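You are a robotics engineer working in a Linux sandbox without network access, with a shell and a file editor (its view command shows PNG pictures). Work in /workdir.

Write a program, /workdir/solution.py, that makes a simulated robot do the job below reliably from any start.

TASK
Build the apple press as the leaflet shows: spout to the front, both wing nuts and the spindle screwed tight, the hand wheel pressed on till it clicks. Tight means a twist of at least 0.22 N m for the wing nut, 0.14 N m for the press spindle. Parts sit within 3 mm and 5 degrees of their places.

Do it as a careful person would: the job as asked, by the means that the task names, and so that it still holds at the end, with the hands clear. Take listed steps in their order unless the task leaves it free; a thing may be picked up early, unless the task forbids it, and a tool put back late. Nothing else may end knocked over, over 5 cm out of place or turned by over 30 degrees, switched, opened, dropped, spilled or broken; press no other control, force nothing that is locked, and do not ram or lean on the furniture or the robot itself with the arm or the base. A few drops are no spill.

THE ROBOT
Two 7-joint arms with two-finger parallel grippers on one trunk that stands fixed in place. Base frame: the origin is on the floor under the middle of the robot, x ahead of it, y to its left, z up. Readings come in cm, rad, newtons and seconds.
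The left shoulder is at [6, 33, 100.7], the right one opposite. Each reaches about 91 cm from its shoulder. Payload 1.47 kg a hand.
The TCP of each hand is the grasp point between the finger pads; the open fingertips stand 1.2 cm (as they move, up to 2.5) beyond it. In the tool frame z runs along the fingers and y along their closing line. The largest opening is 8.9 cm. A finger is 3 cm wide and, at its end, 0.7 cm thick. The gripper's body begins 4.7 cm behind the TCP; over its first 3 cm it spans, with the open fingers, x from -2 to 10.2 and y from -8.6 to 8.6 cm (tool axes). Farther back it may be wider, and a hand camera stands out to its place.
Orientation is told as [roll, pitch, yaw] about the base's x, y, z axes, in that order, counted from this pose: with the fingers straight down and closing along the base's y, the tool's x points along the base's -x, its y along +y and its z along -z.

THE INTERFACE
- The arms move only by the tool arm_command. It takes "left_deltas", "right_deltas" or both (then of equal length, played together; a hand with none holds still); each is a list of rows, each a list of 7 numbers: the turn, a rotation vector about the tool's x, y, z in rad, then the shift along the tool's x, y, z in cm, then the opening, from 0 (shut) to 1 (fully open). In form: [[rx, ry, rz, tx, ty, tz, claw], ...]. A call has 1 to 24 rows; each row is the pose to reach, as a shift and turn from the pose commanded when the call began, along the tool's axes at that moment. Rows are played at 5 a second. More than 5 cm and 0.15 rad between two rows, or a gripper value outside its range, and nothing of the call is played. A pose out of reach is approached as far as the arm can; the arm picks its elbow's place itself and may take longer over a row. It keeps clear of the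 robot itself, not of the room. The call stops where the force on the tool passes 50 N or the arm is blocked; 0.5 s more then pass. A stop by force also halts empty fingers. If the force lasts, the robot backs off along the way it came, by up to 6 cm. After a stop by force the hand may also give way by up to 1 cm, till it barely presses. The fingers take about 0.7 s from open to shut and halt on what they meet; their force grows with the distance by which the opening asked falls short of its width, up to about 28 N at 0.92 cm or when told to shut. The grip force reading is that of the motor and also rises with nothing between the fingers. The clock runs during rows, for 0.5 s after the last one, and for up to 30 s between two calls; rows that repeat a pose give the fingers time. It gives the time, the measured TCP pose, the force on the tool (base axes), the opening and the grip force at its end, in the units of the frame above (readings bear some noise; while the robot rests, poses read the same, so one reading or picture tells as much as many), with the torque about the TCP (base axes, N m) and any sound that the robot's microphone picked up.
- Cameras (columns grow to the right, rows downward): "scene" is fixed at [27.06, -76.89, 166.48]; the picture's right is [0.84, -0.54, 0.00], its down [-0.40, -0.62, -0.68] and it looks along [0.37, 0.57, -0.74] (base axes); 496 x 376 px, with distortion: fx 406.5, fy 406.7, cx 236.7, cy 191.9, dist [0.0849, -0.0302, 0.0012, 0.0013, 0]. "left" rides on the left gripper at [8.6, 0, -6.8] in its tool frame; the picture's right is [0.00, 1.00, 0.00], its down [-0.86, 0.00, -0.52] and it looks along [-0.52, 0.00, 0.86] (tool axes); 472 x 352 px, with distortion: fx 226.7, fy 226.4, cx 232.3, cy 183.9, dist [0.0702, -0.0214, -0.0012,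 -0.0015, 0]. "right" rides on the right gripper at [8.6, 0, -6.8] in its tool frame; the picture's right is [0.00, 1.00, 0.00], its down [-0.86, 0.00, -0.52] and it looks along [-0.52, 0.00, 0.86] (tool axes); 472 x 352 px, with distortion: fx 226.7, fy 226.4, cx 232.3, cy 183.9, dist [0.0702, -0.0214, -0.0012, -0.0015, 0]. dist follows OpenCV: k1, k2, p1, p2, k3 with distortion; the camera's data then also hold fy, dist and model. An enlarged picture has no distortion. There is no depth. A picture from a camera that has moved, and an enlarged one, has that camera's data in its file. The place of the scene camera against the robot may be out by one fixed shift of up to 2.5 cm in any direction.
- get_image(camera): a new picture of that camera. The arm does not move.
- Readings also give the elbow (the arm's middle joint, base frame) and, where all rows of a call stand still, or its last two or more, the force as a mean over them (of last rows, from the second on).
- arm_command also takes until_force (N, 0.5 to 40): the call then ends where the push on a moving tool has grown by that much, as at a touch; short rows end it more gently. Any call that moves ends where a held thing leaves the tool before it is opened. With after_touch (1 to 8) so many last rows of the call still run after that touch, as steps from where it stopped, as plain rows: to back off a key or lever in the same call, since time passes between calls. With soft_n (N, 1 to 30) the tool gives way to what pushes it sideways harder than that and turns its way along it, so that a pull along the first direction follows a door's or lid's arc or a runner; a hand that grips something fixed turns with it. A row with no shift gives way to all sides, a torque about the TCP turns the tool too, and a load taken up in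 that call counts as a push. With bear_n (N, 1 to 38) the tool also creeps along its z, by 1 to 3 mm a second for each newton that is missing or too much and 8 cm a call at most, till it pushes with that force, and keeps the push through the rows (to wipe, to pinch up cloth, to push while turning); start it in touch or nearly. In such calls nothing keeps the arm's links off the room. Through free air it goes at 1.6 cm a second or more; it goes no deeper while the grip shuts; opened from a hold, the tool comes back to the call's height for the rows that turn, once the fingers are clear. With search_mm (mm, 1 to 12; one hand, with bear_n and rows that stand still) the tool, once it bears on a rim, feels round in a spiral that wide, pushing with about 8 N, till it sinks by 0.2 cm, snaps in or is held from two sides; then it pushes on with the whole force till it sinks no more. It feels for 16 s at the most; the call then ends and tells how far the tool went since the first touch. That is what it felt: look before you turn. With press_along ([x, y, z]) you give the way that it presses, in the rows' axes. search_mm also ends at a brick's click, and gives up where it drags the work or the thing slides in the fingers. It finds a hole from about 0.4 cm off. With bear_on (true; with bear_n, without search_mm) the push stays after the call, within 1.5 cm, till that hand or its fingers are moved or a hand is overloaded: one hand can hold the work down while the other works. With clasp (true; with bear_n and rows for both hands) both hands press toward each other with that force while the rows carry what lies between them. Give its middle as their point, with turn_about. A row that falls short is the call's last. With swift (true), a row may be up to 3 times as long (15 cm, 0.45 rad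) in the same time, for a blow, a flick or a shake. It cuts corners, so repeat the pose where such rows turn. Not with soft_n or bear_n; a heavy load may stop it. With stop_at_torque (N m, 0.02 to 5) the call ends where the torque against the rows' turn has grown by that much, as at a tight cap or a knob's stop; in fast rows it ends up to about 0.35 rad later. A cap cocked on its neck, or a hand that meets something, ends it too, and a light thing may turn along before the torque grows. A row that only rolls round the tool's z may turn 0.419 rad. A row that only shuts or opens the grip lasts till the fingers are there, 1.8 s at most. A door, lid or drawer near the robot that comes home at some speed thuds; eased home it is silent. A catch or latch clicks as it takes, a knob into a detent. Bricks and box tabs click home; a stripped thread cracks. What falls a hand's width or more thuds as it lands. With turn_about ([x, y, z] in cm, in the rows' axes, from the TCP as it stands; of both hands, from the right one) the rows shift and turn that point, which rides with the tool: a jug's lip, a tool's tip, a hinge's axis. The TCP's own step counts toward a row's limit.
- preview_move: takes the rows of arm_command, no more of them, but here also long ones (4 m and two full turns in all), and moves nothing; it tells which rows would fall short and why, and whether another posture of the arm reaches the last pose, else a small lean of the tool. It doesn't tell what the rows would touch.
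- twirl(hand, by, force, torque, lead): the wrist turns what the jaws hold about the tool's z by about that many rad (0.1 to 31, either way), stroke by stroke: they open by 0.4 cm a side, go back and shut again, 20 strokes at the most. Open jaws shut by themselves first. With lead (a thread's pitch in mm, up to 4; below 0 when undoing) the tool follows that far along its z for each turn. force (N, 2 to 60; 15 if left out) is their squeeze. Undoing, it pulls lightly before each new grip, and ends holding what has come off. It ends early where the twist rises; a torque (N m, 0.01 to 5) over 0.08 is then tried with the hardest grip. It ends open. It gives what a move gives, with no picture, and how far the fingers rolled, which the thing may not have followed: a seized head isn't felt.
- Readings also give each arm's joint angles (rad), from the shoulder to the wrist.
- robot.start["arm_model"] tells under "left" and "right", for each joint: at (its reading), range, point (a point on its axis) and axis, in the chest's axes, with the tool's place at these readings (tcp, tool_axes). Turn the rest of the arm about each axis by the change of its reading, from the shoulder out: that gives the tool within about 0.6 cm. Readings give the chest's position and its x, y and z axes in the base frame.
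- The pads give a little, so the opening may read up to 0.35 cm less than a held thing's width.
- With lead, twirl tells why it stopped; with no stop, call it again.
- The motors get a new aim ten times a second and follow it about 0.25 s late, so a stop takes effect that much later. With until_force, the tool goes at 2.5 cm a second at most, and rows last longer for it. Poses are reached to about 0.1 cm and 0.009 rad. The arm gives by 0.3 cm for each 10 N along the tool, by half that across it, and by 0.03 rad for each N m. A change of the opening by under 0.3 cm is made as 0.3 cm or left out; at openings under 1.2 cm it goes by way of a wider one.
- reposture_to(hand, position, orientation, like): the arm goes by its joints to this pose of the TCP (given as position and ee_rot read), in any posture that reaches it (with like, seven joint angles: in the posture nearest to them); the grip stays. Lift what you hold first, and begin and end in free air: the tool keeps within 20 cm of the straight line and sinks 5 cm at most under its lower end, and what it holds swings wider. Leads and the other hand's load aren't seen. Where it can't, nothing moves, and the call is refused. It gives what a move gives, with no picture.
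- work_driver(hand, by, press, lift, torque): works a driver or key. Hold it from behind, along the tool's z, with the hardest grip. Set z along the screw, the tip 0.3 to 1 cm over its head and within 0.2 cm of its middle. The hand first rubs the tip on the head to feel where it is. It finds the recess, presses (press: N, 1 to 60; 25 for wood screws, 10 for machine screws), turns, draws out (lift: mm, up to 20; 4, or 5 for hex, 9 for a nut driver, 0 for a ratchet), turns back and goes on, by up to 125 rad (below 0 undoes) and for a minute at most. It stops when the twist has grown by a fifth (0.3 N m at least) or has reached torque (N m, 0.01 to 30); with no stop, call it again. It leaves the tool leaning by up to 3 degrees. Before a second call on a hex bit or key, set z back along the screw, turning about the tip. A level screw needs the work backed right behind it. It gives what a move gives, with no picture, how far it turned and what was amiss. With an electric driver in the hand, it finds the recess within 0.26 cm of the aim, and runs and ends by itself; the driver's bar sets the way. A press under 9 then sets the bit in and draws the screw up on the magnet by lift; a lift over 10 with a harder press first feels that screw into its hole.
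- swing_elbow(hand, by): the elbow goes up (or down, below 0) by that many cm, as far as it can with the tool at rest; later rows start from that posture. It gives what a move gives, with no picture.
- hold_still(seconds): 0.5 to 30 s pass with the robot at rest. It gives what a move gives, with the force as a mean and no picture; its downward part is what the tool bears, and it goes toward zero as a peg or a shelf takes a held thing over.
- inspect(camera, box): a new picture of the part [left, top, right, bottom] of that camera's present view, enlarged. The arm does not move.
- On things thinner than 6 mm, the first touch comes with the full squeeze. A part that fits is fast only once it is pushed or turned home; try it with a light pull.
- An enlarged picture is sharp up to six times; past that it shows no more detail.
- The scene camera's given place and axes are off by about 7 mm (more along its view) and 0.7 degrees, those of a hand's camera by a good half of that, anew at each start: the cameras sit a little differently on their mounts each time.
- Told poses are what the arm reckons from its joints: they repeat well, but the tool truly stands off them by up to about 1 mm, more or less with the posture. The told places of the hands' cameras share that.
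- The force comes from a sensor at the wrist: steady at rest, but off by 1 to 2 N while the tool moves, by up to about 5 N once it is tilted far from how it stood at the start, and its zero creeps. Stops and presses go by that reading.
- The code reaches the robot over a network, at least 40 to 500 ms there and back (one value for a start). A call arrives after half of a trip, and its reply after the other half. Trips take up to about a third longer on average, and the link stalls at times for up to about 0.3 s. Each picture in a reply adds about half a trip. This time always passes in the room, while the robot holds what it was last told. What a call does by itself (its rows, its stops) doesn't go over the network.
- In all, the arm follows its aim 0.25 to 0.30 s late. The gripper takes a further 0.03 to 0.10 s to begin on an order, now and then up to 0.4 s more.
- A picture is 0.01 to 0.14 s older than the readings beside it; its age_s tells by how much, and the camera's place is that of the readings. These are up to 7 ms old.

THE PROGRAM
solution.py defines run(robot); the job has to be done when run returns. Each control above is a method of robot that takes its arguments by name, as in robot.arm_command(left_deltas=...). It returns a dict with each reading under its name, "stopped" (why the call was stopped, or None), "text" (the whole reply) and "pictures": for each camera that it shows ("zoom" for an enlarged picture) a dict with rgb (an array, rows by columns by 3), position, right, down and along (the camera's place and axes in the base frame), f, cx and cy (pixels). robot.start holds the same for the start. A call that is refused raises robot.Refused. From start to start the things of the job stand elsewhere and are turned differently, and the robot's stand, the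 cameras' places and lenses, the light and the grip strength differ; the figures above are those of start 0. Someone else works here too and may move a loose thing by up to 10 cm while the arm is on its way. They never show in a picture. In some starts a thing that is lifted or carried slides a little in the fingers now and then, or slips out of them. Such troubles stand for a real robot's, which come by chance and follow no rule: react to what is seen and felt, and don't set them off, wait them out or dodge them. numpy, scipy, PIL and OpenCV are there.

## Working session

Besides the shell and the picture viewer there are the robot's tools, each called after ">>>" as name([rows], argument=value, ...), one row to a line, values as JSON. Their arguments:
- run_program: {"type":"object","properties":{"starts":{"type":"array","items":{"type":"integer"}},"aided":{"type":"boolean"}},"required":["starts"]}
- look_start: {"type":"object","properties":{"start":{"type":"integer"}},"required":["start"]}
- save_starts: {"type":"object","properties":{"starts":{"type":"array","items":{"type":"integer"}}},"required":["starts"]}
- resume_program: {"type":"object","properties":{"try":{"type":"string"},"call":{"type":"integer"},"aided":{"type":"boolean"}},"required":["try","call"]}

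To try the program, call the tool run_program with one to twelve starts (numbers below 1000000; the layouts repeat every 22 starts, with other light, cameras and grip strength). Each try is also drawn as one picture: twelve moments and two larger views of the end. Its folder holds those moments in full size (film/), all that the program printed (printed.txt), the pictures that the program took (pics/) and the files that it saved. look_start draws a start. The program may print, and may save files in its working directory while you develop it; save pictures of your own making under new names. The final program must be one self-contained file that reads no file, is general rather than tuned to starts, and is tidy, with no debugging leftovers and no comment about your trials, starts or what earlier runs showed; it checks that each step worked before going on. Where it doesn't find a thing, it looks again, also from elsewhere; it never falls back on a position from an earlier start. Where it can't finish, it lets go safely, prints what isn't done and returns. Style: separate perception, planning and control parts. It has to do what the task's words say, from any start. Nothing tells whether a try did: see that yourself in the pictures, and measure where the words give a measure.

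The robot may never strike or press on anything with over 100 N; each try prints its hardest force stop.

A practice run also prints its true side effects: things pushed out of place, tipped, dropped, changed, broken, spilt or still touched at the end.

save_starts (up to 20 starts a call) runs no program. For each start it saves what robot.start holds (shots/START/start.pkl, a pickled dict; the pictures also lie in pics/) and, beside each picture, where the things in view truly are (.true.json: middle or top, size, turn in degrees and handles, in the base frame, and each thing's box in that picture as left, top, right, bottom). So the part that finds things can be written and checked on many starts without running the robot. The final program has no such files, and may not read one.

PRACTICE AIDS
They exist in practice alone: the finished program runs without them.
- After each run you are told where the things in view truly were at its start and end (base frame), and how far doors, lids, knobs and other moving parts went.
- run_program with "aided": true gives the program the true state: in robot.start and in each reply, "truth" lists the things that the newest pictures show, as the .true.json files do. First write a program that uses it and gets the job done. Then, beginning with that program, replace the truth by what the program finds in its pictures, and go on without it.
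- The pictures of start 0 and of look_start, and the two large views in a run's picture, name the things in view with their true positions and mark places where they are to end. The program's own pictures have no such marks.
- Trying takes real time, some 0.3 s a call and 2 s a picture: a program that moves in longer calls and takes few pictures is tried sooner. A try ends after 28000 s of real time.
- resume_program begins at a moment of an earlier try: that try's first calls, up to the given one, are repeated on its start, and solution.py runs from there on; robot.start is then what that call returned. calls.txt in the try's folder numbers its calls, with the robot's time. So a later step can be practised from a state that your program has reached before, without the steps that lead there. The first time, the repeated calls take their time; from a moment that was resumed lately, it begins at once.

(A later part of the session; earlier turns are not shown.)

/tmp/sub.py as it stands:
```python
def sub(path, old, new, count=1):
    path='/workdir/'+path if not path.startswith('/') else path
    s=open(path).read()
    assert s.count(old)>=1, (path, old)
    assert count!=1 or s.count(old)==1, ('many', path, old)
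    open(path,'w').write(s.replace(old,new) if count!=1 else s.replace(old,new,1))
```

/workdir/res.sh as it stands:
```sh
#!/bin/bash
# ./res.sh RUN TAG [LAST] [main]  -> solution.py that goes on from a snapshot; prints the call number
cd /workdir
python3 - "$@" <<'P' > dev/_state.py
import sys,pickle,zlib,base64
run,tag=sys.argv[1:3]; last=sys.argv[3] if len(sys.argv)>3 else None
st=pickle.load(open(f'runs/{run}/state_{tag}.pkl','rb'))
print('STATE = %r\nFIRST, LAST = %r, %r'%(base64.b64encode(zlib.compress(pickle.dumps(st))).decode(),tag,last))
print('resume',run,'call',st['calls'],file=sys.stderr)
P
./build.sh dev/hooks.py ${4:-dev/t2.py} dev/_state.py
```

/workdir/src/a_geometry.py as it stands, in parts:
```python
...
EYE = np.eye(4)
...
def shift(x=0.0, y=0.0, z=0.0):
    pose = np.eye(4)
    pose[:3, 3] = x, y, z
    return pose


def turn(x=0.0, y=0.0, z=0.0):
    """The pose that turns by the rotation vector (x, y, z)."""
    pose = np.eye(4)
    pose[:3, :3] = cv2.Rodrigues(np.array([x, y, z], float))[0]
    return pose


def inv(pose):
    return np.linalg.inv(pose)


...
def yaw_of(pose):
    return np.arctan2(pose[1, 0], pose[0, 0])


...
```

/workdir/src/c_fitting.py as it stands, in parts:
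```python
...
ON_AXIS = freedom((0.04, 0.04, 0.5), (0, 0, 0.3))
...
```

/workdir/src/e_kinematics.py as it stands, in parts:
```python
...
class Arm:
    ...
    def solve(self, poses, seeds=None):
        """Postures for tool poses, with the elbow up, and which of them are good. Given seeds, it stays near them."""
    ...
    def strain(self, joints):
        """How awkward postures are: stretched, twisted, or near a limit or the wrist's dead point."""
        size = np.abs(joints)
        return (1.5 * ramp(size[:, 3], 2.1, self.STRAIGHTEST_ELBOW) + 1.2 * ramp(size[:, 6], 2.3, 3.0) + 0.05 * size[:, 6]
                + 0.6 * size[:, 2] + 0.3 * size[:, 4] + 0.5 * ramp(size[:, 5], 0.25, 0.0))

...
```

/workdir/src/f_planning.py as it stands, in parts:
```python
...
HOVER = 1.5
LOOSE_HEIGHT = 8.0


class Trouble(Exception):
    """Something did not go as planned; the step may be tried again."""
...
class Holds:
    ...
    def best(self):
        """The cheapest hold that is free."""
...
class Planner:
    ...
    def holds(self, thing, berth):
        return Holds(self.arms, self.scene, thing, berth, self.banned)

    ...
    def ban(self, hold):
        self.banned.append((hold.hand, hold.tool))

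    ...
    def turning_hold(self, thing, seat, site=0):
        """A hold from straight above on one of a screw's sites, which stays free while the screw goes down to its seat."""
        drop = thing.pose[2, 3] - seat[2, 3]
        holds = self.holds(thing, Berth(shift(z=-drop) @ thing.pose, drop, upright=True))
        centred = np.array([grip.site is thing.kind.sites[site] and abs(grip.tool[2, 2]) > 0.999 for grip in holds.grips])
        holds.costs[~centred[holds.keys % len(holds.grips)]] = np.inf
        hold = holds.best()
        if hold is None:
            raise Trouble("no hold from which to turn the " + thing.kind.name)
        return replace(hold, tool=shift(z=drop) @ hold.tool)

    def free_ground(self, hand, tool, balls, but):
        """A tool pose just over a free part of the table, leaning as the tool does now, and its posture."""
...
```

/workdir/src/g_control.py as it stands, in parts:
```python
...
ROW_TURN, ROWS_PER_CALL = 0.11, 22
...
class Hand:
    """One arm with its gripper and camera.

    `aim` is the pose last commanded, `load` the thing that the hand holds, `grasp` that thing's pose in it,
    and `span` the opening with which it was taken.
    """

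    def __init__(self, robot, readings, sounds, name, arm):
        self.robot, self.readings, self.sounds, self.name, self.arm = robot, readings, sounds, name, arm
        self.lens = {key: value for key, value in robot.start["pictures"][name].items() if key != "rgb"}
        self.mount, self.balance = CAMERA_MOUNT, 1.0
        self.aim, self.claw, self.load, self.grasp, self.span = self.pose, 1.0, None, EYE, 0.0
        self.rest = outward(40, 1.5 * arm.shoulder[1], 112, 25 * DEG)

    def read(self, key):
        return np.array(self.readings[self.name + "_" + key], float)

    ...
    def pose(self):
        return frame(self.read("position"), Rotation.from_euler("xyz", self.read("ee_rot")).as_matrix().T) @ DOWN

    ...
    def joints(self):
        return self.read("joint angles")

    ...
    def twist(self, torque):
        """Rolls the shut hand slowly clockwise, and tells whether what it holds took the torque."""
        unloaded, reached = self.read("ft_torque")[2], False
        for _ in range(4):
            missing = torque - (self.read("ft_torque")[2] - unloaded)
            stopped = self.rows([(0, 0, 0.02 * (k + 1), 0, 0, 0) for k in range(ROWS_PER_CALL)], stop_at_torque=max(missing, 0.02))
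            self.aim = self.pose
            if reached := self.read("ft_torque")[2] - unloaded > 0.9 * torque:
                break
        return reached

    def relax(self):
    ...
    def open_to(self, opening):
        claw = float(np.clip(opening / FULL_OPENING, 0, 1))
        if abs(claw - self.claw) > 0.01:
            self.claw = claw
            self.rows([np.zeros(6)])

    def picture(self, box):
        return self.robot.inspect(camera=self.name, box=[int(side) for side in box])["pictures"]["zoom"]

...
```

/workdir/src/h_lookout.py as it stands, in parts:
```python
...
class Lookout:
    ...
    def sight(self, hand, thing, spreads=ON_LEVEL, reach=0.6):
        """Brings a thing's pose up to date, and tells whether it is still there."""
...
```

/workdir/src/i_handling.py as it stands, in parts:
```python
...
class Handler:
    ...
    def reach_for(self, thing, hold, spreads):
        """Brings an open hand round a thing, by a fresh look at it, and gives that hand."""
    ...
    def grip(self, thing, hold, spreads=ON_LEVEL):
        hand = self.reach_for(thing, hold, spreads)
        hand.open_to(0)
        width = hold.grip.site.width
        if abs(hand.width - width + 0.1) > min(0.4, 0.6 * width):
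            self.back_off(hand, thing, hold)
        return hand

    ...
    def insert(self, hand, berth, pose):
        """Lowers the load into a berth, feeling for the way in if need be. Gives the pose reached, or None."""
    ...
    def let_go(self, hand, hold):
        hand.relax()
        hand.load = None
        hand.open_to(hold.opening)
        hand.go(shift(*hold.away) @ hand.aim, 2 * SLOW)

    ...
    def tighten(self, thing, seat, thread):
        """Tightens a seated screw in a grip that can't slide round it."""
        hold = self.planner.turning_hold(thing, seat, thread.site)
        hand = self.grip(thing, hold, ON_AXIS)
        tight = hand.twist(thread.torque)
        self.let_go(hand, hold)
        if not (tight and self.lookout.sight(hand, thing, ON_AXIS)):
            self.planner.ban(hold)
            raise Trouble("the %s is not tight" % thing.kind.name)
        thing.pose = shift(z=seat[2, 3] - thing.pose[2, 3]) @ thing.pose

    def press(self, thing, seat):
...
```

```bash
cd /workdir && cat tools/sub.py && python3 - <<'E'
import sys; sys.path.insert(0,'tools')
from sub import sub
sub('src/g_control.py', '''        unloaded, reached = self.read("ft_torque")[2], False
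        for _ in range(4):
            missing = torque - (self.read("ft_torque")[2] - unloaded)
            stopped = self.rows([(0, 0, 0.02 * (k + 1), 0, 0, 0) for k in range(ROWS_PER_CALL)], stop_at_torque=max(missing, 0.02))
            self.aim = self.pose
            if reached := self.read("ft_torque")[2] - unloaded > 0.9 * torque:
                break
        return reached
''', '''        rows = [(0, 0, 0.02 * (k + 1), 0, 0, 0) for k in range(ROWS_PER_CALL)]
        for _ in range(3):
            missing = torque - (self.read("ft_torque")[2] - self.tare)
            stopped = self.rows(rows, stop_at_torque=float(max(missing, 0.02)))
            self.aim = self.pose
            if "torque grew" in (stopped or ""):
                return True
        return False
''')
sub('src/g_control.py', '''    def picture(self, box):''', '''    def shut(self):
        self.tare = self.read("ft_torque")[2]
        self.open_to(0)

    def picture(self, box):''')
sub('src/g_control.py', '''    `aim` is the pose last commanded, `load` the thing that the hand holds, `grasp` that thing's pose in it,
    and `span` the opening with which it was taken.
''', '''    `aim` is the pose last commanded, `load` the thing that the hand holds, `grasp` that thing's pose in it,
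    `span` the opening with which it was taken, and `tare` the twist read just before the jaws shut.
''')
sub('src/g_control.py', '''        self.aim, self.claw, self.load, self.grasp, self.span = self.pose, 1.0, None, EYE, 0.0
''', '''        self.aim, self.claw = self.pose, 1.0
        self.load, self.grasp, self.span, self.tare = None, EYE, 0.0, 0.0
''')
sub('src/i_handling.py', '''        hand = self.reach_for(thing, hold, spreads)
        hand.open_to(0)
''', '''        hand = self.reach_for(thing, hold, spreads)
        hand.shut()
''')
sub('src/i_handling.py', '''        hold = self.planner.turning_hold(thing, seat, thread.site)
        hand = self.grip(thing, hold, ON_AXIS)
        tight = hand.twist(thread.torque)
        self.let_go(hand, hold)
        if not (tight and self.lookout.sight(hand, thing, ON_AXIS)):
            self.planner.ban(hold)
            raise Trouble("the %s is not tight" % thing.kind.name)
''', '''        hold = self.planner.turning_hold(thing, seat, thread.site)
        hand = self.grip(thing, hold, ON_AXIS)
        grasp = inv(hand.pose) @ thing.pose
        tight = hand.twist(thread.torque)
        thing.pose = shift(*thing.pose[:3, 3]) @ turn(z=yaw_of(hand.pose @ grasp))
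        self.let_go(hand, hold)
        if not (self.lookout.sight(hand, thing, ON_AXIS) and tight):
            raise Trouble("the %s is not tight" % thing.kind.name)
''')
sub('src/f_planning.py', '''        holds.costs[~centred[holds.keys % len(holds.grips)]] = np.inf
        hold = holds.best()
''', '''        holds.costs[~centred[holds.keys % len(holds.grips)]] = np.inf
        for number, arm in enumerate(self.arms.values()):
            rows = holds.keys // len(holds.grips) == number
            rolled, good = arm.solve(holds.tools[rows] @ turn(z=LAST_TURN), holds.joints[rows])
            holds.costs[rows] += arm.strain(rolled) + 5.0 * ~good
        hold = holds.best()
''')
sub('src/f_planning.py', '''LOOSE_HEIGHT = 8.0
''', '''LOOSE_HEIGHT = 8.0
LAST_TURN = 1.0
''')
E
cat src/h_lookout.py
```

```text
def sub(path, old, new, count=1):
    path='/workdir/'+path if not path.startswith('/') else path
    s=open(path).read()
    assert s.count(old)>=1, (path, old)
    assert count!=1 or s.count(old)==1, ('many', path, old)
    open(path,'w').write(s.replace(old,new) if count!=1 else s.replace(old,new,1))


# ======================================================================================
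# Control: looking about
# ======================================================================================

FINGER_SHOTS = ((0.2, (130, 190, 340, 346)), (0.55, (100, 150, 370, 352)), (1.0, (45, 72, 425, 352)))
FINGER_STATIONS = {"right": -58, "left": 32}
STATIONS = (("left", 47), ("left", 21), ("right", -6), ("right", -33), ("right", -60))
OVERVIEW, TILES = (70, 0, 400, 246), ((138, 95, 326, 235), (138, 0, 326, 140))


def corners_of(thing):
    return apply(thing.pose, np.vstack([solid.corners for solid in thing.kind.shape.solids]))


def ball(point, radius):
    return point + radius * np.vstack([np.eye(3), -np.eye(3)])


class Lookout:
    """Takes pictures with the hands' cameras and keeps the scene up to date."""

    def __init__(self, mover):
        self.mover, self.scene, self.planner, self.hands = mover, mover.scene, mover.planner, mover.hands

    def survey(self, shifted_by=(0, 0)):
        """Pictures of the whole table, as (hand, picture, tool pose, box)."""
        shots = []
        for name, y in STATIONS:
            hand = self.hands[name]
            self.mover.travel(hand, outward(53 + shifted_by[0], y + shifted_by[1], 112, 31 * DEG), opening=FULL_OPENING)
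            shots += [(hand, hand.picture(box), hand.pose, box) for box in (OVERVIEW,) + TILES]
        return shots

    @staticmethod
    def views_for(kind, shots):
        """Large parts are looked for in the overviews, small ones in the enlarged tiles."""
        small = kind.shape.extent < 4.5 and kind.name != "stave"
        return [hand.view_of(picture, tool, FULL_OPENING) for hand, picture, tool, box in shots if (box in TILES) == small]

    def shoot_fingers(self, hand):
        self.mover.travel(hand, outward(70, FINGER_STATIONS[hand.name], 104, 50 * DEG))
        shots = []
        for claw, box in FINGER_SHOTS:
            hand.open_to(claw * FULL_OPENING)
            hand.call("hold_still", seconds=0.6)
            shots.append((hand.picture(box), hand.width))
        return finger_views(shots)

    def sides_of(self, hand, thing, count):
        """Viewpoints on a thing that differ as much as possible."""
        options = [o for o in self.planner.viewpoints(hand.name, thing.middle, 36, hand.balls) if o[0] < 2.6]
        chosen = options[:1]
        while len(chosen) < min(count, len(options)):
            chosen.append(max(options, key=lambda o: min(gap(o[2], c[2])[1] + 0.02 * gap(o[2], c[2])[0] for c in chosen)))
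        return sorted(chosen, key=lambda option: option[3][6]), len(options)

    def calibrate(self, hand, fingers, targets):
        """Finds how the camera sits on the hand, from its fingers and from a part seen from several sides."""
        (sides, _), thing = max(((self.sides_of(hand, thing, 5), thing) for thing in targets), key=lambda e: e[0][1])
        shape, sights = thing.kind.shape, []
        for _, _, pose, joints in sides:
            self.mover.travel(hand, pose, joints)
            view = hand.look(corners_of(thing), 3.0)
            found = track([view], shape, thing.pose, ON_LEVEL, 1.5, ())
            if found.support > 0.45:
                sights.append((view, hand.pose, shape))
                thing.pose = found.pose
        for _ in range(2):
            hand.mount, thing.pose, _ = adjust_mount(hand.mount, fingers, sights, thing.pose)
        return thing.pose[2, 3]

    def get_bearings(self):
        """Calibrates the cameras and finds the table and all that stands on it."""
        scene = self.scene
        fingers = {hand: self.shoot_fingers(hand) for hand in self.hands.values()}
        shots = self.survey()
        for hand, views in fingers.items():
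            hand.mount = adjust_mount(rough_mount(views), views)[0]
            hand.balance = white_balance([picture for owner, picture, _, box in shots if owner is hand and box == OVERVIEW])
        scene.table = Solid("table", 0, 200, outline=table_outline(self.views_for(KINDS["base"], shots), scene.level))
        self.read_survey(shots, ("base", "pan", "disc"))
        targets = scene.of("pan") + scene.of("disc")
        if targets:
            scene.level = float(np.mean([self.calibrate(hand, views, targets) for hand, views in fingers.items()]))
        scene.things.clear()
        self.read_survey(shots, [name for name, kind in KINDS.items() if kind.colour != "steel"])
        for kind in KINDS.values():
            self.comb(shots, kind)
        for kind in KINDS.values():
            holders = scene.of("holder") if kind.name == "spindle" else []
            with contextlib.suppress(Trouble):
                self.find(kind, holders[0].middle if holders else None)

    def read_survey(self, shots, names):
        """Adds the parts that a survey shows plainly."""
        scene = self.scene
        for kind in (KINDS[name] for name in names):
            scene.things += find_parts(self.views_for(kind, shots), kind, scene.table, scene.level, scene.things, kind.count)

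    def comb(self, shots, kind):
        """Looks closely at the likeliest places that a survey shows for the missing parts of a kind."""
        scene, decoys = self.scene, []
        while (missing := scene.lacks(kind)) and len(decoys) < 3:
            suspects = find_parts(self.views_for(kind, shots), kind, scene.table, scene.level, scene.things + decoys,
                                  missing, FAINT_MERIT)
            decoys += [suspect for suspect in suspects if not self.study(suspect)]
            if not suspects:
                return

    def visit(self, point, distance, avoid=()):
        """Brings a camera over a point, and gives its hand; `avoid` lists tool poses that were tried before."""
        options = [(cost + 0.01 * gap(h.pose, pose)[0] + 0.3 * gap(h.pose, pose)[1]
                    + sum(2 * ramp(gap(tried, pose)[1], 1.5, 0) for tried in avoid), h, pose, joints)
                   for h in self.hands.values() for reach in (distance, distance + 8)
                   for cost, _, pose, joints in self.planner.viewpoints(h.name, point, reach, hand_with(FULL_OPENING))]
        if not options:
            raise Trouble("no viewpoint")
        _, hand, pose, joints = min(options, key=lambda option: option[0])
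        self.mover.travel(hand, pose, joints, FULL_OPENING)
        return hand

    def study(self, suspect):
        """Adds to the scene the part that a close look, from one side or two, shows where one is suspected."""
        scene, kind, point, tried = self.scene, suspect.kind, suspect.middle, []
        with contextlib.suppress(Trouble):
            for _ in range(2):
                hand = self.visit(point, 28, avoid=tried)
                tried.append(hand.pose)
                view = hand.look(ball(point, kind.shape.extent + 2))
                if found := find_parts([view], kind, patch(point, 1.5), scene.level, scene.things, 1):
                    scene.things += found
                    return True
        return False

    def look_near(self, kind, point, radius, tried):
        """Looks for one part of a kind round a point, from a side that was not yet tried."""
        scene = self.scene
        hand = self.visit(point, 38, avoid=tried)
        tried.append(hand.pose)
        view = hand.look(ball(point, radius + kind.shape.extent))
        for suspect in find_parts([view], kind, patch(point, radius), scene.level, scene.things, 1, FAINT_MERIT):
            self.study(suspect)

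    def find(self, kind, near=None):
        """Finds the missing parts of a kind: first near a point, then all over the table."""
        scene, tried = self.scene, []
        for shifted_by in ((4, 8), (-3, -8), (0, 0)):
            for _ in range(2):
                if near is not None and scene.lacks(kind):
                    self.look_near(kind, near * (1, 1, 0) + scene.level * UP, 12, tried)
            if scene.lacks(kind):
                self.comb(self.survey(shifted_by), kind)
        if scene.lacks(kind):
            raise Trouble("a %s is missing" % kind.name)

    def refit(self, hand, thing, spreads, reach):
        """Fits a thing anew in a fresh picture from where the hand is."""
        view = hand.look(corners_of(thing))
        return view, track([view], thing.kind.shape, thing.pose, spreads, reach, bodies(self.scene.things, [thing]))

    def sight(self, hand, thing, spreads=ON_LEVEL, reach=0.6):
        """Brings a thing's pose up to date, and tells whether it is still there."""
        scene, others = self.scene, bodies(self.scene.things, [thing])
        view, found = self.refit(hand, thing, spreads, reach)
        by_outline = 1.2 * found.support if scene.guests(thing) else found.support - 0.22
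        value, pose = max(merit([view], thing.kind, found, others), by_outline), found.pose
        if value < 0.68 and thing.host is None and len(thing.kind.stances) > 1:
            for rival, other_pose in search([view], thing.kind, patch(thing.middle, 1.0), scene.level, others):
                if rival > value + 0.06:
                    value, pose = rival, other_pose
        if value >= LEAST_MERIT:
            scene.move(thing, pose)
        return value >= LEAST_MERIT

    def confirm(self, thing, spreads=ON_LEVEL):
        """Tells whether a thing is where it is thought to be, by a look from one good viewpoint or two."""
        tried = []
        for _ in range(2):
            hand = self.visit(thing.middle, 24 + thing.kind.shape.extent, avoid=tried)
            tried.append(hand.pose)
            if self.sight(hand, thing, spreads, 1.0):
                return True
        return False

    def compare(self, base, things):
        """Measures where parts stand on the base, in a picture whose camera is placed by the base itself."""
        scene, shape = self.scene, base.kind.shape
        view, found = self.refit(self.visit(base.pose[:3, 3] + 4 * UP, 36), base, ON_LEVEL, 0.8)
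        found = fit([view], shape, found.pose, NEAR_UPRIGHT, 0.2, bodies(scene.things, [base]))
        if found.support < 0.4:
            raise Lost(base)
        view.place(base.pose @ inv(found.pose) @ view.pose)
        for thing in things:
            found = track([view], thing.kind.shape, thing.pose, ON_LEVEL, 0.5, bodies(scene.things, [thing]))
            if found.support > 0.45 and found.count > 60:
                scene.move(thing, found.pose)

    def relocate(self, thing):
        """Looks for a thing that has gone, and takes what stood in it along to where it is now."""
        scene, company = self.scene, [thing] + self.scene.guests(thing)
        known = scene.things[:] = [other for other in scene.things if other not in company]
        try:
            self.find(thing.kind, thing.middle)
        except Trouble:
            scene.things += company if thing.placed or not thing.kind.sites else []
            raise
        if len(company) > 1 or thing.kind.name == "base":
            found = next(other for other in scene.of(thing.kind.name) if other not in known)
            scene.things[:] = known + company
            scene.move(thing, nearest_twin(thing.kind, found.pose, thing.pose))

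    def recover(self, thing):
        """Finds out what has become of a thing that was not where it was expected."""
        root = thing
        while root.host:
            root = root.host
        for suspect in dict.fromkeys([root, thing]):
            loose = suspect.kind.sites and not (suspect.host or suspect.placed)
            if loose or not self.confirm(suspect):
                self.relocate(suspect)

    def check_host(self, hand, host, spreads):
        """Measures, past the load, where the thing stands that is to receive it."""
        _, found = self.refit(hand, host, spreads, 0.6)
        if found.support < 0.35:
            raise Lost(host)
        self.scene.move(host, found.pose)

    def check_grasp(self, hand):
        """Measures how the load lies in the hand."""
        load = hand.load
        view = hand.look(corners_of(load))
        found = fit_held(view, load.kind.shape, load.pose, hand.pose, bodies(self.scene.things, [load]))
        if found.support < 0.3:
            raise Lost(load, "has shifted in the hand")
        hand.grasp, load.pose = inv(hand.pose) @ found.pose, found.pose
        return found
```

```bash
cd /workdir && python3 - <<'E'
import sys; sys.path.insert(0,'tools')
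from sub import sub
sub('src/i_handling.py', '''        grasp = inv(hand.pose) @ thing.pose
        tight = hand.twist(thread.torque)
        thing.pose = shift(*thing.pose[:3, 3]) @ turn(z=yaw_of(hand.pose @ grasp))
''', '''        tight = hand.twist(thread.torque)
''')
E
./res.sh 034_start9 first_wing_nut none && python3 -c "import solution"
```

```text
2805 solution.py
resume 034_start9 call 650
```

>>> resume_program(try="034_start9", call=650)

```text
start 9: the program ran to its end; ended at 2490 s after 193 calls; force stops 0; side effects: none; picture: runs/036_start9/film.png
truly, at the start (base frame, cm): apple press base middle [74.2, -10.1, 82.9], turned -90.0 degrees; juice pan middle [76.7, 13.5, 75.2], turned -91.0 degrees; basket disc middle [82.8, -35.1, 75.6], turned -85.0 degrees; basket stave middle [55.4, 26.6, 78.3], turned -100.0 degrees; basket stave middle [54.6, 22.1, 78.3], turned -100.0 degrees; basket stave middle [53.8, 17.5, 78.3], turned -100.0 degrees; basket stave middle [53.0, 13.0, 78.3], turned -100.0 degrees; basket stave middle [61.7, 25.5, 78.3], turned -100.0 degrees; basket stave middle [60.9, 20.9, 78.3], turned -100.0 degrees; basket stave middle [60.1, 16.4, 78.3], turned -100.0 degrees; basket stave middle [59.3, 11.9, 78.3], turned -100.0 degrees; basket hoop middle [79.9, -54.4, 74.8], turned -55.0 degrees; pressing plate middle [74.5, 30.1, 77.1], turned -86.0 degrees; cross beam middle [52.6, -7.4, 75.6], turned -89.0 degrees; brass spacer middle [64.6, -28.3, 76.0], turned -168.0 degrees; brass spacer middle [59.8, -21.0, 76.0], turned 141.0 degrees
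truly, at the end (base frame, cm): apple press base middle [64.0, -9.9, 82.9], turned -77.0 degrees; juice pan middle [62.5, -10.2, 76.5], turned -77.0 degrees; basket disc middle [64.1, -9.9, 77.3], turned -76.0 degrees; basket stave middle [68.8, -8.8, 80.1], turned 104.0 degrees; basket stave middle [68.3, -12.5, 80.1], turned -121.0 degrees; basket stave middle [66.6, -5.8, 80.0], turned 149.0 degrees; basket stave middle [59.9, -7.4, 80.0], turned -121.0 degrees; basket stave middle [61.6, -14.1, 80.0], turned 149.0 degrees; basket stave middle [59.4, -11.1, 80.0], turned -76.0 degrees; basket stave middle [65.3, -14.7, 80.0], turned -166.0 degrees; basket stave middle [62.9, -5.1, 80.0], turned -166.0 degrees; basket hoop middle [63.9, -9.9, 83.2], turned -77.0 degrees; pressing plate middle [64.0, -9.8, 82.0], turned -117.0 degrees; cross beam middle [64.1, -9.9, 89.1], turned -77.0 degrees; brass spacer middle [66.4, -20.3, 85.5], turned -170.0 degrees; brass spacer middle [61.7, 0.7, 85.5], turned 155.0 degrees
spindle: the spindle slipped
spindle: the spindle stands otherwise than was planned for
undone [] cpu 98
```

```bash
cd /workdir; W=250 ./lg 036_start9 680 900
```

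```text
[681] twirl {'hand': 'right', 'by': 12.566370614359172, 'lead': 1.25, 'torque': 0.08, 'force': 28.0} -> fingers rolled: 12.392 | strokes: 7 | stopped: the twist at the wrist rose to the torque asked for
[683] refit nut sup 0.85 n260 [0.006 -0.005 -0.105] [0. 0. -0.95] 
[686] refit nut sup 0.84 n269 [0.012 0.002 0.008] [0. 0. 0.44] 
[691] {'stop_at_torque': 0.29000000000000004} -> stopped in row 10 (right hand): the torque grew by the amount asked; the commanded pose is now the measured one
[694] refit nut sup 0.83 n294 [-0.005 0.004 0.028] [0. 0. -12.24] 
[694] SNAPSHOT second_wing_nut
[694] ===== spindle cpu 5
[694] routable spindle c5.8 right w1.0 t10>1 [62.56 -36.18 74.58] y-17.5 t81.5 -> [62.03 -35.52 74.58] y120.0 t81.5 None
[698] refit spindle sup 0.66 n301 [-0.017 -0.042 0.] [0. 0. 0.28] 
[703] grasp spindle sup 0.70 n74 tool-frame [-0.006 0.078 0.] [-0.01 0. -0.48] w 0.99 
[704] {} -> stopped in row 5 (right hand): the held thing left the tool; the commanded pose is now the measured one
[704] NOT ARRIVED right [69.83 -31.17 83.77] y31.6 t170.2 [-0.036 -0.004 5.466] [-0.22 -0.03 -0.12] q0 [0.042 0.703 0.03 1.583 -0.229 0.77 -0.328] q [0.037 0.635 0.038 1.56 -0.216 0.862 -0.349] ik (array([[0.101, 0.565, -0.036, 1.509, -0.151, 0.976, 
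[704] TROUBLE Lost('the spindle slipped') ['pass_through:1853', 'follow:1843', 'rows:1837', 'call:1831']
[711] study spindle True [63.16 -36.21 74.58] y128.6 t81.5
[711] look_near spindle lacks 0
[711] ===== spindle cpu 33
[711] routable spindle c5.6 right w1.0 t5>1 [63.16 -36.21 74.58] y-176.0 t81.5 -> [62.03 -35.52 74.58] y-60.0 t81.5 None
[714] refit spindle sup 0.67 n301 [0.004 -0.022 0.] [-0. 0. 0.28] 
[719] grasp spindle sup 0.73 n76 tool-frame [-0.016 0.035 -0.002] [-0.01 -0.01 -0.21] w 0.99 
[723] grasp spindle sup 0.76 n76 tool-frame [-0.005 -0.028 0.001] [-0. 0.01 0.19] w 0.99 
[725] {'until_force': 5.0} -> stopped in row 9 (right hand): TOUCH
[725] lower spindle proud -0.04 [0.072 0.056 -0.038] [0.07 -0.19 0.11] [0.4 -0.4 -1.] [0.1 0.11 0.02] 
[728] refit spindle sup 0.63 n302 [0.118 0.091 0.] [-0. 0. -0.83] 
[728] routable spindle c6.0 right w2.7 t44>37 [62.15 -35.43 74.58] y-60.8 t81.5 -> [64.03 -9.9 86.32] y-77.5 t0.0 beam
[733] refit spindle sup 0.67 n329 [-0.049 0.055 0.] [0. 0. -0.14] 
[738] grasp spindle sup 0.68 n335 tool-frame [-0.002 0.028 0.01] [-0.02 -0.13 0.46] w 2.75 
[743] grasp spindle sup 0.76 n332 tool-frame [-0.013 0.026 0.011] [-0.02 -0.15 0.35] w 2.75 
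[744] refit beam sup 0.76 n182 [0.04 0.004 -0.002] [0. -0. 0.02] 
[747] {'until_force': 5.0} -> stopped in row 6 (right hand): TOUCH
[747] lower spindle proud 0.08 [-0.012 -0.005 0.08] [0.11 0.15 -0.12] [0.7 -1.3 -0.7] [0.19 0.04 0.05] 
[750] refit spindle sup 0.80 n161 [-0.025 0.134 0.] [0. 0. 0.07] 
[750] fit_part misfit [-0.025 0.134 0.] [0. -0. 0.07]
[753] refit spindle sup 0.94 n145 [0.081 -0.096 0.195] [0. 0. 7.73] 
[753] TROUBLE Trouble('the spindle stands otherwise than was planned for') ['work_on:2766', 'work_on:2573', 'run_down:2407', 'reach_for:2265']
[753] ===== spindle cpu 69
[755] refit spindle sup 0.95 n145 [-0.074 -0.078 -0.168] [0. 0. 29.35] 
[758] twirl {'hand': 'right', 'by': 12.566370614359172, 'lead': 1.75, 'torque': 0.08, 'force': 28.0} -> fingers rolled: 12.566 | strokes: 5
[760] refit spindle sup 0.91 n138 [-0.012 0.014 0.037] [0. 0. -0.44] 
[762] twirl {'hand': 'right', 'by': 12.566370614359172, 'lead': 1.75, 'torque': 0.08, 'force': 28.0} -> fingers rolled: 12.566 | strokes: 5
[764] refit spindle sup 0.90 n138 [0.005 -0.002 0.047] [0. 0. 0.3] 
[766] twirl {'hand': 'right', 'by': 12.566370614359172, 'lead': 1.75, 'torque': 0.08, 'force': 28.0} -> fingers rolled: 11.729 | strokes: 6 | stopped: the twist at the wrist rose to the torque asked for
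[768] refit spindle sup 0.89 n138 [0.013 0.004 -0.059] [0. 0. -0.22] 
[771] refit spindle sup 0.89 n145 [-0.01 0.013 0.088] [0. 0. 0.12] 
[775] {'stop_at_torque': 0.21} -> stopped in row 8 (right hand): the torque grew by the amount asked; the commanded pose is now the measured one
[778] refit spindle sup 0.90 n145 [0.009 -0.011 -0.023] [0. 0. -6.96] 
[778] SNAPSHOT spindle
[778] ===== hand wheel cpu 72
[778] routable wheel c0.2 right w2.6 t0>0 [60.64 -49.39 74.03] y164.2 t0.0 -> [64.06 -9.91 92.43] y173.2 t0.0 spindle
[782] refit wheel sup 0.70 n505 [-0.074 -0.112 0.] [0. 0. 0.91] 
[787] grasp wheel sup 0.69 n386 tool-frame [0.001 -0.004 -0.003] [0.03 -0.2 -0.4] w 2.6 
[791] grasp wheel sup 0.70 n385 tool-frame [0.005 -0.002 -0.003] [0.02 -0.15 -0.28] w 2.6 
[792] refit spindle sup 0.73 n111 [-0.069 0.005 0.] [0. 0. -0.] 
[794] {'until_force': 5.0} -> stopped in row 20 (right hand): TOUCH
[794] lower wheel proud 0.05 [0.055 0.038 0.054] [0.01 0.18 0.06] [0.7 -0.8 -0.5] [0.17 0.12 0.02] 
[797] refit wheel sup 0.61 n504 [0.018 0.025 0.] [0. 0. 0.14] 
[797] fit_part misfit [0.018 0.025 0.] [0. 0. 0.14]
[799] {'until_force': 5.0} -> stopped in row 13 (right hand): TOUCH
[800] {'until_force': 20.0} -> stopped in row 9 (right hand): TOUCH
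[801] {'until_force': 30.0} -> heard: snap | stopped in row 13 (right hand): TOUCH
[804] refit base sup 0.62 n405 [0.005 0.014 0.] [0. 0. 0.18] 
[804] compare pan [0.11 -0.08] y-0.9 true ; disc [0.18 -0.09] y0.8 true ; hoop [0.09 -0.07] y1.0 true ; plate [-0.13 -0.04] y-0.0 true 
[811] refit pan sup 0.76 n206 [0.052 0.072 0.] [0. -0. 0.64] 
[817] nudge pan left w1.2
[823] refit base sup 0.62 n421 [-0.002 0.032 0.] [0. 0. 0.18] 
[823] compare pan [-0.03 0.07] y-0.0 true ; disc [0.04 0.06] y1.7 true ; hoop [0.02 0.2] y1.2 true ; plate [-0.16 0.03] y-0.0 true 
[829] refit hoop sup 0.82 n136 [-0.112 -0.083 0.] [0. 0. 0.34] 
[835] nudge hoop left w1.6
[841] refit base sup 0.63 n428 [0.033 0.051 0.] [0. 0. 0.11] 
[841] compare pan [-0.01 0.07] y-0.1 true ; disc [0.07 0.06] y1.6 true ; hoop [0.01 -0.12] y0.3 true ; plate [-0.16 0.03] y0.0 true 
[841] SNAPSHOT hand_wheel
```

View /workdir/runs/036_start9/film.png

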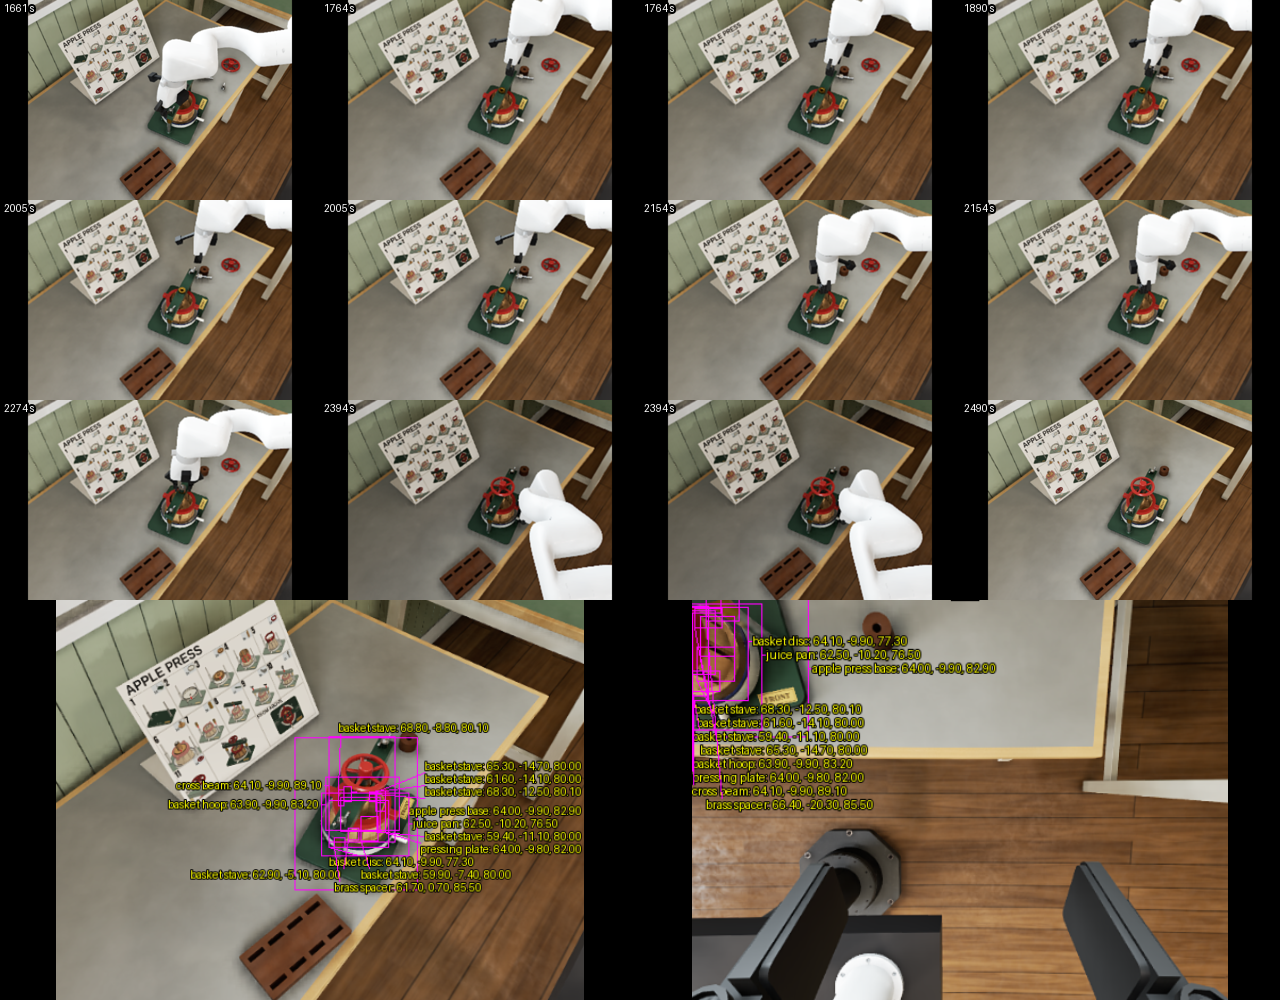

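```bash
cd /workdir && python3 - <<'E'
import sys; sys.path.insert(0,'tools')
from sub import sub
sub('src/g_control.py', '''        rows = [(0, 0, 0.02 * (k + 1), 0, 0, 0) for k in range(ROWS_PER_CALL)]
        for _ in range(3):
            missing = torque - (self.read("ft_torque")[2] - self.tare)
            stopped = self.rows(rows, stop_at_torque=float(max(missing, 0.02)))
            self.aim = self.pose
            if "torque grew" in (stopped or ""):
                return True
        return False
''', '''        backward = max(0.0, self.tare - self.read("ft_torque")[2])
        rows = [(0, 0, LAST_TURN * (k + 1) / ROWS_PER_CALL, 0, 0, 0) for k in range(ROWS_PER_CALL)]
        stopped = self.rows(rows, stop_at_torque=float(torque + backward))
        self.aim = self.pose
        return "torque grew" in (stopped or "")
''')
E
grep -n "^\[68[4-9]\]\|^\[69[0-3]\]\|^\[77[2-7]\]" runs/036_start9/full.txt | cut -c1-240; W=200 ./lg 034_start8 | grep -B8 -A6 TROUBLE | head -60
```

```text
25:[684] t1893.8 r arm_ n10 [ 0.    -0.    -0.    -0.08  -0.    -4.999  0.777] -> [66.38, -20.43, 98.58] [0.0, -0.016, -2.993] w6.71 F[0.4, -0.5, -0.8] T[0.07, 0.08, 0.01] g0.0
26:[685] t1898.8 r arm_ n21 [-0.012  0.013 -1.554 -0.012 -0.009  0.654  0.473] -> [66.36, -20.33, 97.92] [-0.002, -0.004, -1.44] w4.25 F[0.3, -0.3, -0.6] T[0.05, 0.07, 0.02] g0.0
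27:[687] t1900.3 r arm_ n3 [ 0.    -0.    -0.008  0.     0.012 -0.008  0.473] -> [66.36, -20.34, 97.92] [-0.002, -0.003, -1.431] w4.25 F[0.4, -0.5, -0.6] T[0.07, 0.08, 0.02] g0.1
28:[688] t1904.3 r arm_ n17 [-0.     0.    -0.     0.     0.     5.     0.473] -> [66.37, -20.38, 92.95] [-0.002, -0.003, -1.431] w4.25 F[0.3, -0.5, -0.7] T[0.07, 0.07, 0.02] g0.0
29:[689] t1906.0 r arm_ n3 [0. 0. 0. 0. 0. 0. 0.] -> [66.39, -20.38, 92.96] [-0.002, -0.003, -1.431] w1.8 F[-0.1, -0.6, -0.4] T[0.09, -0.06, 0.04] g27.7
30:[690] t1912.2 r arm_ n24 [0.   0.   0.44 0.   0.   0.   0.  ] -> [66.39, -20.38, 92.95] [-0.002, -0.003, -1.871] w1.67 F[1.1, -0.4, -0.7] T[0.12, -0.1, 0.06] g28.4
31:[691] t1917.2 r arm_ n24 [0.   0.   0.44 0.   0.   0.   0.  ] -> [66.39, -20.39, 92.95] [0.0, -0.003, -2.038] w1.67 F[0.1, -0.5, -0.6] T[0.21, 0.11, 0.02] g27.7
32:[692] t1918.6 r arm_ n3 [0.    0.    0.    0.    0.    0.    0.473] -> [66.39, -20.39, 92.95] [0.0, -0.003, -2.037] w4.2 F[0.4, -0.6, -0.6] T[0.09, 0.08, 0.01] g0.0
33:[693] t1921.2 r arm_ n10 [ 0.     0.    -0.    -0.015  0.    -5.     0.473] -> [66.38, -20.37, 97.97] [0.0, -0.003, -2.037] w4.2 F[0.3, -0.5, -0.7] T[0.08, 0.06, 0.01] g0.0
91:[772] t2285.0 r arm_ n3 [ 0.    -0.    -0.002 -0.    -0.017 -0.088  0.574] -> [64.03, -9.89, 98.66] [0.0, 0.0, -2.503] w5.08 F[0.6, -0.6, -1.1] T[0.1, 0.13, 0.01] g0.1
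92:[773] t2289.0 r arm_ n17 [ 0.    -0.     0.001 -0.     0.     5.     0.574] -> [64.01, -9.83, 93.63] [0.0, 0.0, -2.503] w5.08 F[0.6, -0.9, -1.1] T[0.13, 0.14, 0.02] g0.0
93:[774] t2290.4 r arm_ n3 [0. 0. 0. 0. 0. 0. 0.] -> [64.06, -9.92, 93.65] [0.002, 0.0, -2.504] w2.79 F[2.5, -2.7, -0.7] T[0.11, 0.1, 0.02] g28.1
94:[775] t2294.0 r arm_ n24 [0.   0.   0.44 0.   0.   0.   0.  ] -> [64.06, -9.92, 93.64] [0.002, 0.0, -2.63] w2.79 F[1.0, -1.7, -0.9] T[0.13, 0.1, -0.13] g28.1
95:[776] t2295.4 r arm_ n3 [0.    0.    0.    0.    0.    0.    0.574] -> [64.06, -9.92, 93.64] [0.002, 0.0, -2.62] w5.08 F[0.5, -1.0, -1.0] T[0.15, 0.11, 0.02] g0.1
96:[777] t2298.1 r arm_ n10 [ 0.    -0.     0.    -0.     0.01  -5.     0.574] -> [64.08, -9.9, 98.69] [0.002, 0.0, -2.62] w5.13 F[0.7, -0.8, -1.3] T[0.13, 0.13, 0.01] g0.0
[490] lower beam proud 0.07 [0.038 -0.015 0.075] [0.1 -0.12 -0.04] [0.2 -0.2 -2.8] [0.12 0.07 -0.03] err [0.03 0.02 0.05] yaw 0.5 
[493] refit beam sup 0.86 n220 [0.058 -0.002 0.] [0. -0. -0.08] err [0.05 0.03 -0.03] yaw 0.5 
[493] fit_part misfit [0.058 -0.002 0.] [-0. -0. -0.08]
[493] SNAPSHOT cross_beam
[493] ===== first wing nut cpu 123
[493] routable nut c2.3 right w4.5 t0>0 [58.67 -39.27 73.97] y52.9 t0.0 -> [66.52 -11.32 90.62] y93.6 t0.0 base
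[497] refit nut sup 0.00 n299 [-0.048 -0.036 0.] [0. 0. 0.15] 
[497] sight NOT SEEN nut
[497] TROUBLE Lost('the nut is not where it was') ['carry:2330', 'take:2263', 'grip:2255', 'reach_for:2237']
[502] study nut True [55.54 -47.07 73.97] y43.9 t0.0
[502] look_near nut lacks 0
[502] ===== first wing nut cpu 133
[502] routable nut c0.0 right w4.5 t0>0 [55.54 -47.07 73.97] y43.9 t0.0 -> [66.52 -11.32 90.62] y93.6 t0.0 base
[505] refit nut sup 0.84 n299 [0.004 -0.018 0.] [0. 0. -1.07] 
[510] grasp nut sup 0.87 n278 tool-frame [-0.005 0.005 -0.] [-0.02 -0.02 0.12] w 4.56 
--
[590] twirl {'hand': 'right', 'by': 12.566370614359172, 'lead': 1.25, 'torque': 0.3, 'force': 28.0} -> fingers rolled: 12.566 | strokes: 6
[592] refit nut sup 0.86 n288 [0.005 0.002 -0.127] [0. 0. 0.77] 
[594] twirl {'hand': 'right', 'by': 12.566370614359172, 'lead': 1.25, 'torque': 0.3, 'force': 28.0} -> fingers rolled: 12.566 | strokes: 6
[596] refit nut sup 0.90 n269 [0.076 0.006 -0.001] [0. 0. -0.11] 
[598] twirl {'hand': 'right', 'by': 12.566370614359172, 'lead': 1.25, 'torque': 0.3, 'force': 28.0} -> fingers rolled: 12.566 | strokes: 6
[600] refit nut sup 0.80 n271 [-0.001 -0.001 -0.038] [0. 0. 0.02] 
[602] twirl {'hand': 'right', 'by': 12.566370614359172, 'lead': 1.25, 'torque': 0.3, 'force': 28.0} -> fingers rolled: 1.518 | strokes: 3 | stopped: the grip shut on nothing
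[604] refit nut sup 0.76 n285 [-0.158 -0.157 0.175] [0. 0. -89.81] 
[605] TROUBLE Trouble('the nut is not tight on its seat') ['work_on:2735', 'work_on:2543', 'screw:2400']
[605] ===== second wing nut cpu 153
[607] refit nut sup 0.83 n270 [0.077 0.145 -0.142] [0. 0. 0.32] 
[610] twirl {'hand': 'right', 'by': 12.566370614359172, 'lead': 1.25, 'torque': 0.3, 'force': 28.0} -> fingers rolled: 1.396 | strokes: 3 | stopped: the grip shut on nothing
[612] refit nut sup 0.74 n283 [-0.079 -0.157 -0.205] [0. 0. 86.49] 
[613] TROUBLE Trouble('the nut is not tight on its seat') ['work_on:2735', 'work_on:2543', 'screw:2400']
[613] ===== second wing nut cpu 154
[615] refit nut sup 0.85 n271 [0.156 0.088 0.07] [0. 0. -0.07] 
[618] twirl {'hand': 'right', 'by': 12.566370614359172, 'lead': 1.25, 'torque': 0.3, 'force': 28.0} -> fingers rolled: 0.017 | strokes: 2 | stopped: the twist at the wrist rose to the torque asked for
[620] refit nut sup 0.77 n273 [0. 0.007 -0.044] [0. 0. 10.29] 
[621] SNAPSHOT second_wing_nut
[621] ===== spindle cpu 154
```

```bash
cd /workdir && W=200 ./lg 034_start9 | grep -B8 -A8 "TROUBLE.*askew" | head -60; for s in 10 11; do W=200 ./lg 034_start$s | grep -B3 -A2 TROUBLE | head -30; done; ./sm 034
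```

```text
[299] grasp stave sup 0.85 n82 tool-frame [-0.221 0.01 0.555] [-0.05 0.01 -0.06] w 0.79 err [-0.02 -0.01 0.15] yaw -0.0 (true tilt 1)
[300] refit disc sup 0.94 n333 [0.012 0.015 0.02] [-0. -0. -0.04] err [0.07 0.02 0.02] yaw -0.2 
[302] {'until_force': 5.0} -> stopped in row 8 (right hand): TOUCH
[303] {'until_force': 5.0} -> stopped in row 6 (right hand): TOUCH
[303] lower stave proud 1.21 [0.002 -0.025 1.208] [-0.05 0.25 0.2] [0.4 0.7 -0.1] [-0.1 0.07 -0.03] err [-0.03 0.02 0.08] yaw 0.0 (true tilt 1)
[304] {'bear_n': 8.0, 'search_mm': 3, 'press_along': [-0.385238347789979, -0.0019064644052703432, 0.922815139009714]} -> the right tool went since the first touch: [-0.08, -0.29, -0.14]
[304] seek [65.33 -14.87 76.3] y-167.2 t1.0[2.2 3.5 6.9] [0.08 -0.05 -0.09]
[309] refit stave sup 0.97 n105 [-0.087 -0.24 0.] [0. 0. -0.22] err [-0.03 0. -0.03] yaw -0.4 
[309] TROUBLE Trouble('the stave sits askew') ['work_on:2735', 'work_on:2539', 'g:2720', 'fit_part:2515']
[309] ===== stave 2 cpu 75
[309] routable stave c0.9 right w0.8 t22>22 [65.07 -14.9 76.32] y-167.4 t0.0 -> [65.16 -14.66 76.32] y-167.2 t0.0 disc
[312] refit stave sup 0.96 n105 [-0.002 0.004 0.] [-0. -0. -0.21] err [-0.03 0.01 -0.03] yaw -0.6 
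[317] grasp stave sup 0.87 n84 tool-frame [0.013 -0.013 0.002] [0.05 0.03 0.1] w 0.79 err [-0.02 -0.01 0.02] yaw -0.7 
[321] grasp stave sup 0.82 n84 tool-frame [0.015 0.017 0.004] [-0.05 0.09 -0.17] w 0.79 err [0.02 -0.03 0.24] yaw -0.1 
[322] refit disc sup 0.88 n333 [0.04 -0.283 -0.014] [-0. -0. -0.3] err [0.01 0.04 0.01] yaw 0.5 
[324] {'until_force': 5.0} -> stopped in row 18 (right hand): TOUCH
[325] {'until_force': 5.0} -> stopped in row 5 (right hand): TOUCH
[433] routable plate c1.0 left w3.2 t15>15 [72.35 37.86 74.02] y179.8 t0.0 -> [63.79 -9.48 78.9] y143.9 t0.0 base
[441] refit plate sup 0.00 n315 [-0.003 0.009 0.] [-0. 0. 0.03] err [-7.96 1.16 0.02] yaw -60.2 
[441] sight NOT SEEN plate
[441] TROUBLE Lost('the plate is not where it was') ['carry:2330', 'take:2263', 'grip:2255', 'reach_for:2237']
[447] study plate True [80.25 36.71 74.02] y-0.1 t0.0
[447] look_near plate lacks 0
--
[480] grasp spacer sup 0.96 n181 tool-frame [-0.022 -0.004 -0.001] [0.05 0.1 0.17] w 2.2 err [-0.04 -0.01 0.] yaw -55.3 
[481] {} -> stopped in row 6 (right hand): the held thing left the tool; the commanded pose is now the measured one
[481] NOT ARRIVED right [63.61 -38.46 85.38] y-44.9 t172.2 [-0.078 0.046 12.663] [0.21 0.21 -0.22] q0 [-0.337 0.529 0.29 1.876 -0.372 0.682 0.972] q [-0.353 0.436 0.316 1.85 -0.311 0.794 0.923] ik (ar
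[481] TROUBLE Lost('the spacer slipped') ['pass_through:1845', 'follow:1835', 'rows:1829', 'call:1823']
[490] study spacer True [59.85 -42.31 75.11] y137.6 t90.0
[490] look_near spacer lacks 0
--
[722] grasp wheel sup 0.72 n350 tool-frame [0.095 -0.002 -0.105] [0.03 -0.02 -0.49] w 2.6 
[723] {} -> stopped in row 5 (right hand): the held thing left the tool; the commanded pose is now the measured one
[723] NOT ARRIVED right [60.5 -49.95 83.44] y-22.6 t179.8 [-0.052 0.004 9.69] [-0.15 -0.06 -0.03] q0 [-0.195 0.56 -0.12 1.806 0.093 0.784 0.03] q [-0.19 0.487 -0.129 1.784 0.08 0.876 0.038] ik (array(
[723] TROUBLE Lost('the wheel slipped') ['pass_through:1845', 'follow:1835', 'rows:1829', 'call:1823']
[730] study wheel True [60.42 -50.23 74.02] y59.4 t0.0
[730] look_near wheel lacks 0
== 034_start10
nudges 2 seeks 0 tight 3 snap 1
[671] compare pan [0.02 0.06] y0.6 true [0.07 -0.02]; disc [-0.03 0.1] y0.7 true [0.01 0.1]; hoop [-0. 0.05] y-0.4 true [0.01 0.1]; plate [-0.05 0.07] y-0.0 true [0.01 0.1]
== 034_start11
nudges 4 seeks 2 tight 3 snap 1
[803] compare pan [-0.09 -0.05] y0.4 true [-0.1 -0.11]; disc [-0.11 0.01] y0.0 true [0. -0.]; hoop [-0.08 0.05] y-0.0 true [0. -0.]; plate [-0.27 -0.09] y-0.0 true [-0.13 -0.18]
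== 034_start8
nudges 1 seeks 1 tight 3 snap 1
[685] compare pan [0.07 -0.] y-0.0 true [0.12 -0.01]; disc [0.04 0.08] y-0.8 true [0.01 0.1]; hoop [0.03 0.15] y-0.2 true [0.01 0.1]; plate [0.13 0.05] y-0.0 true [0.1 -0.01]
== 034_start9
nudges 3 seeks 2 tight 3 snap 1
[804] compare pan [0.02 -0.05] y-0.4 true [0.06 -0.05]; disc [0.1 -0.06] y1.3 true [0.1 -0.02]; hoop [0.09 -0.09] y0.9 true [0.1 -0.02]; plate [-0.13 -0.05] y-0.0 true [-0.02 -0.1]
```

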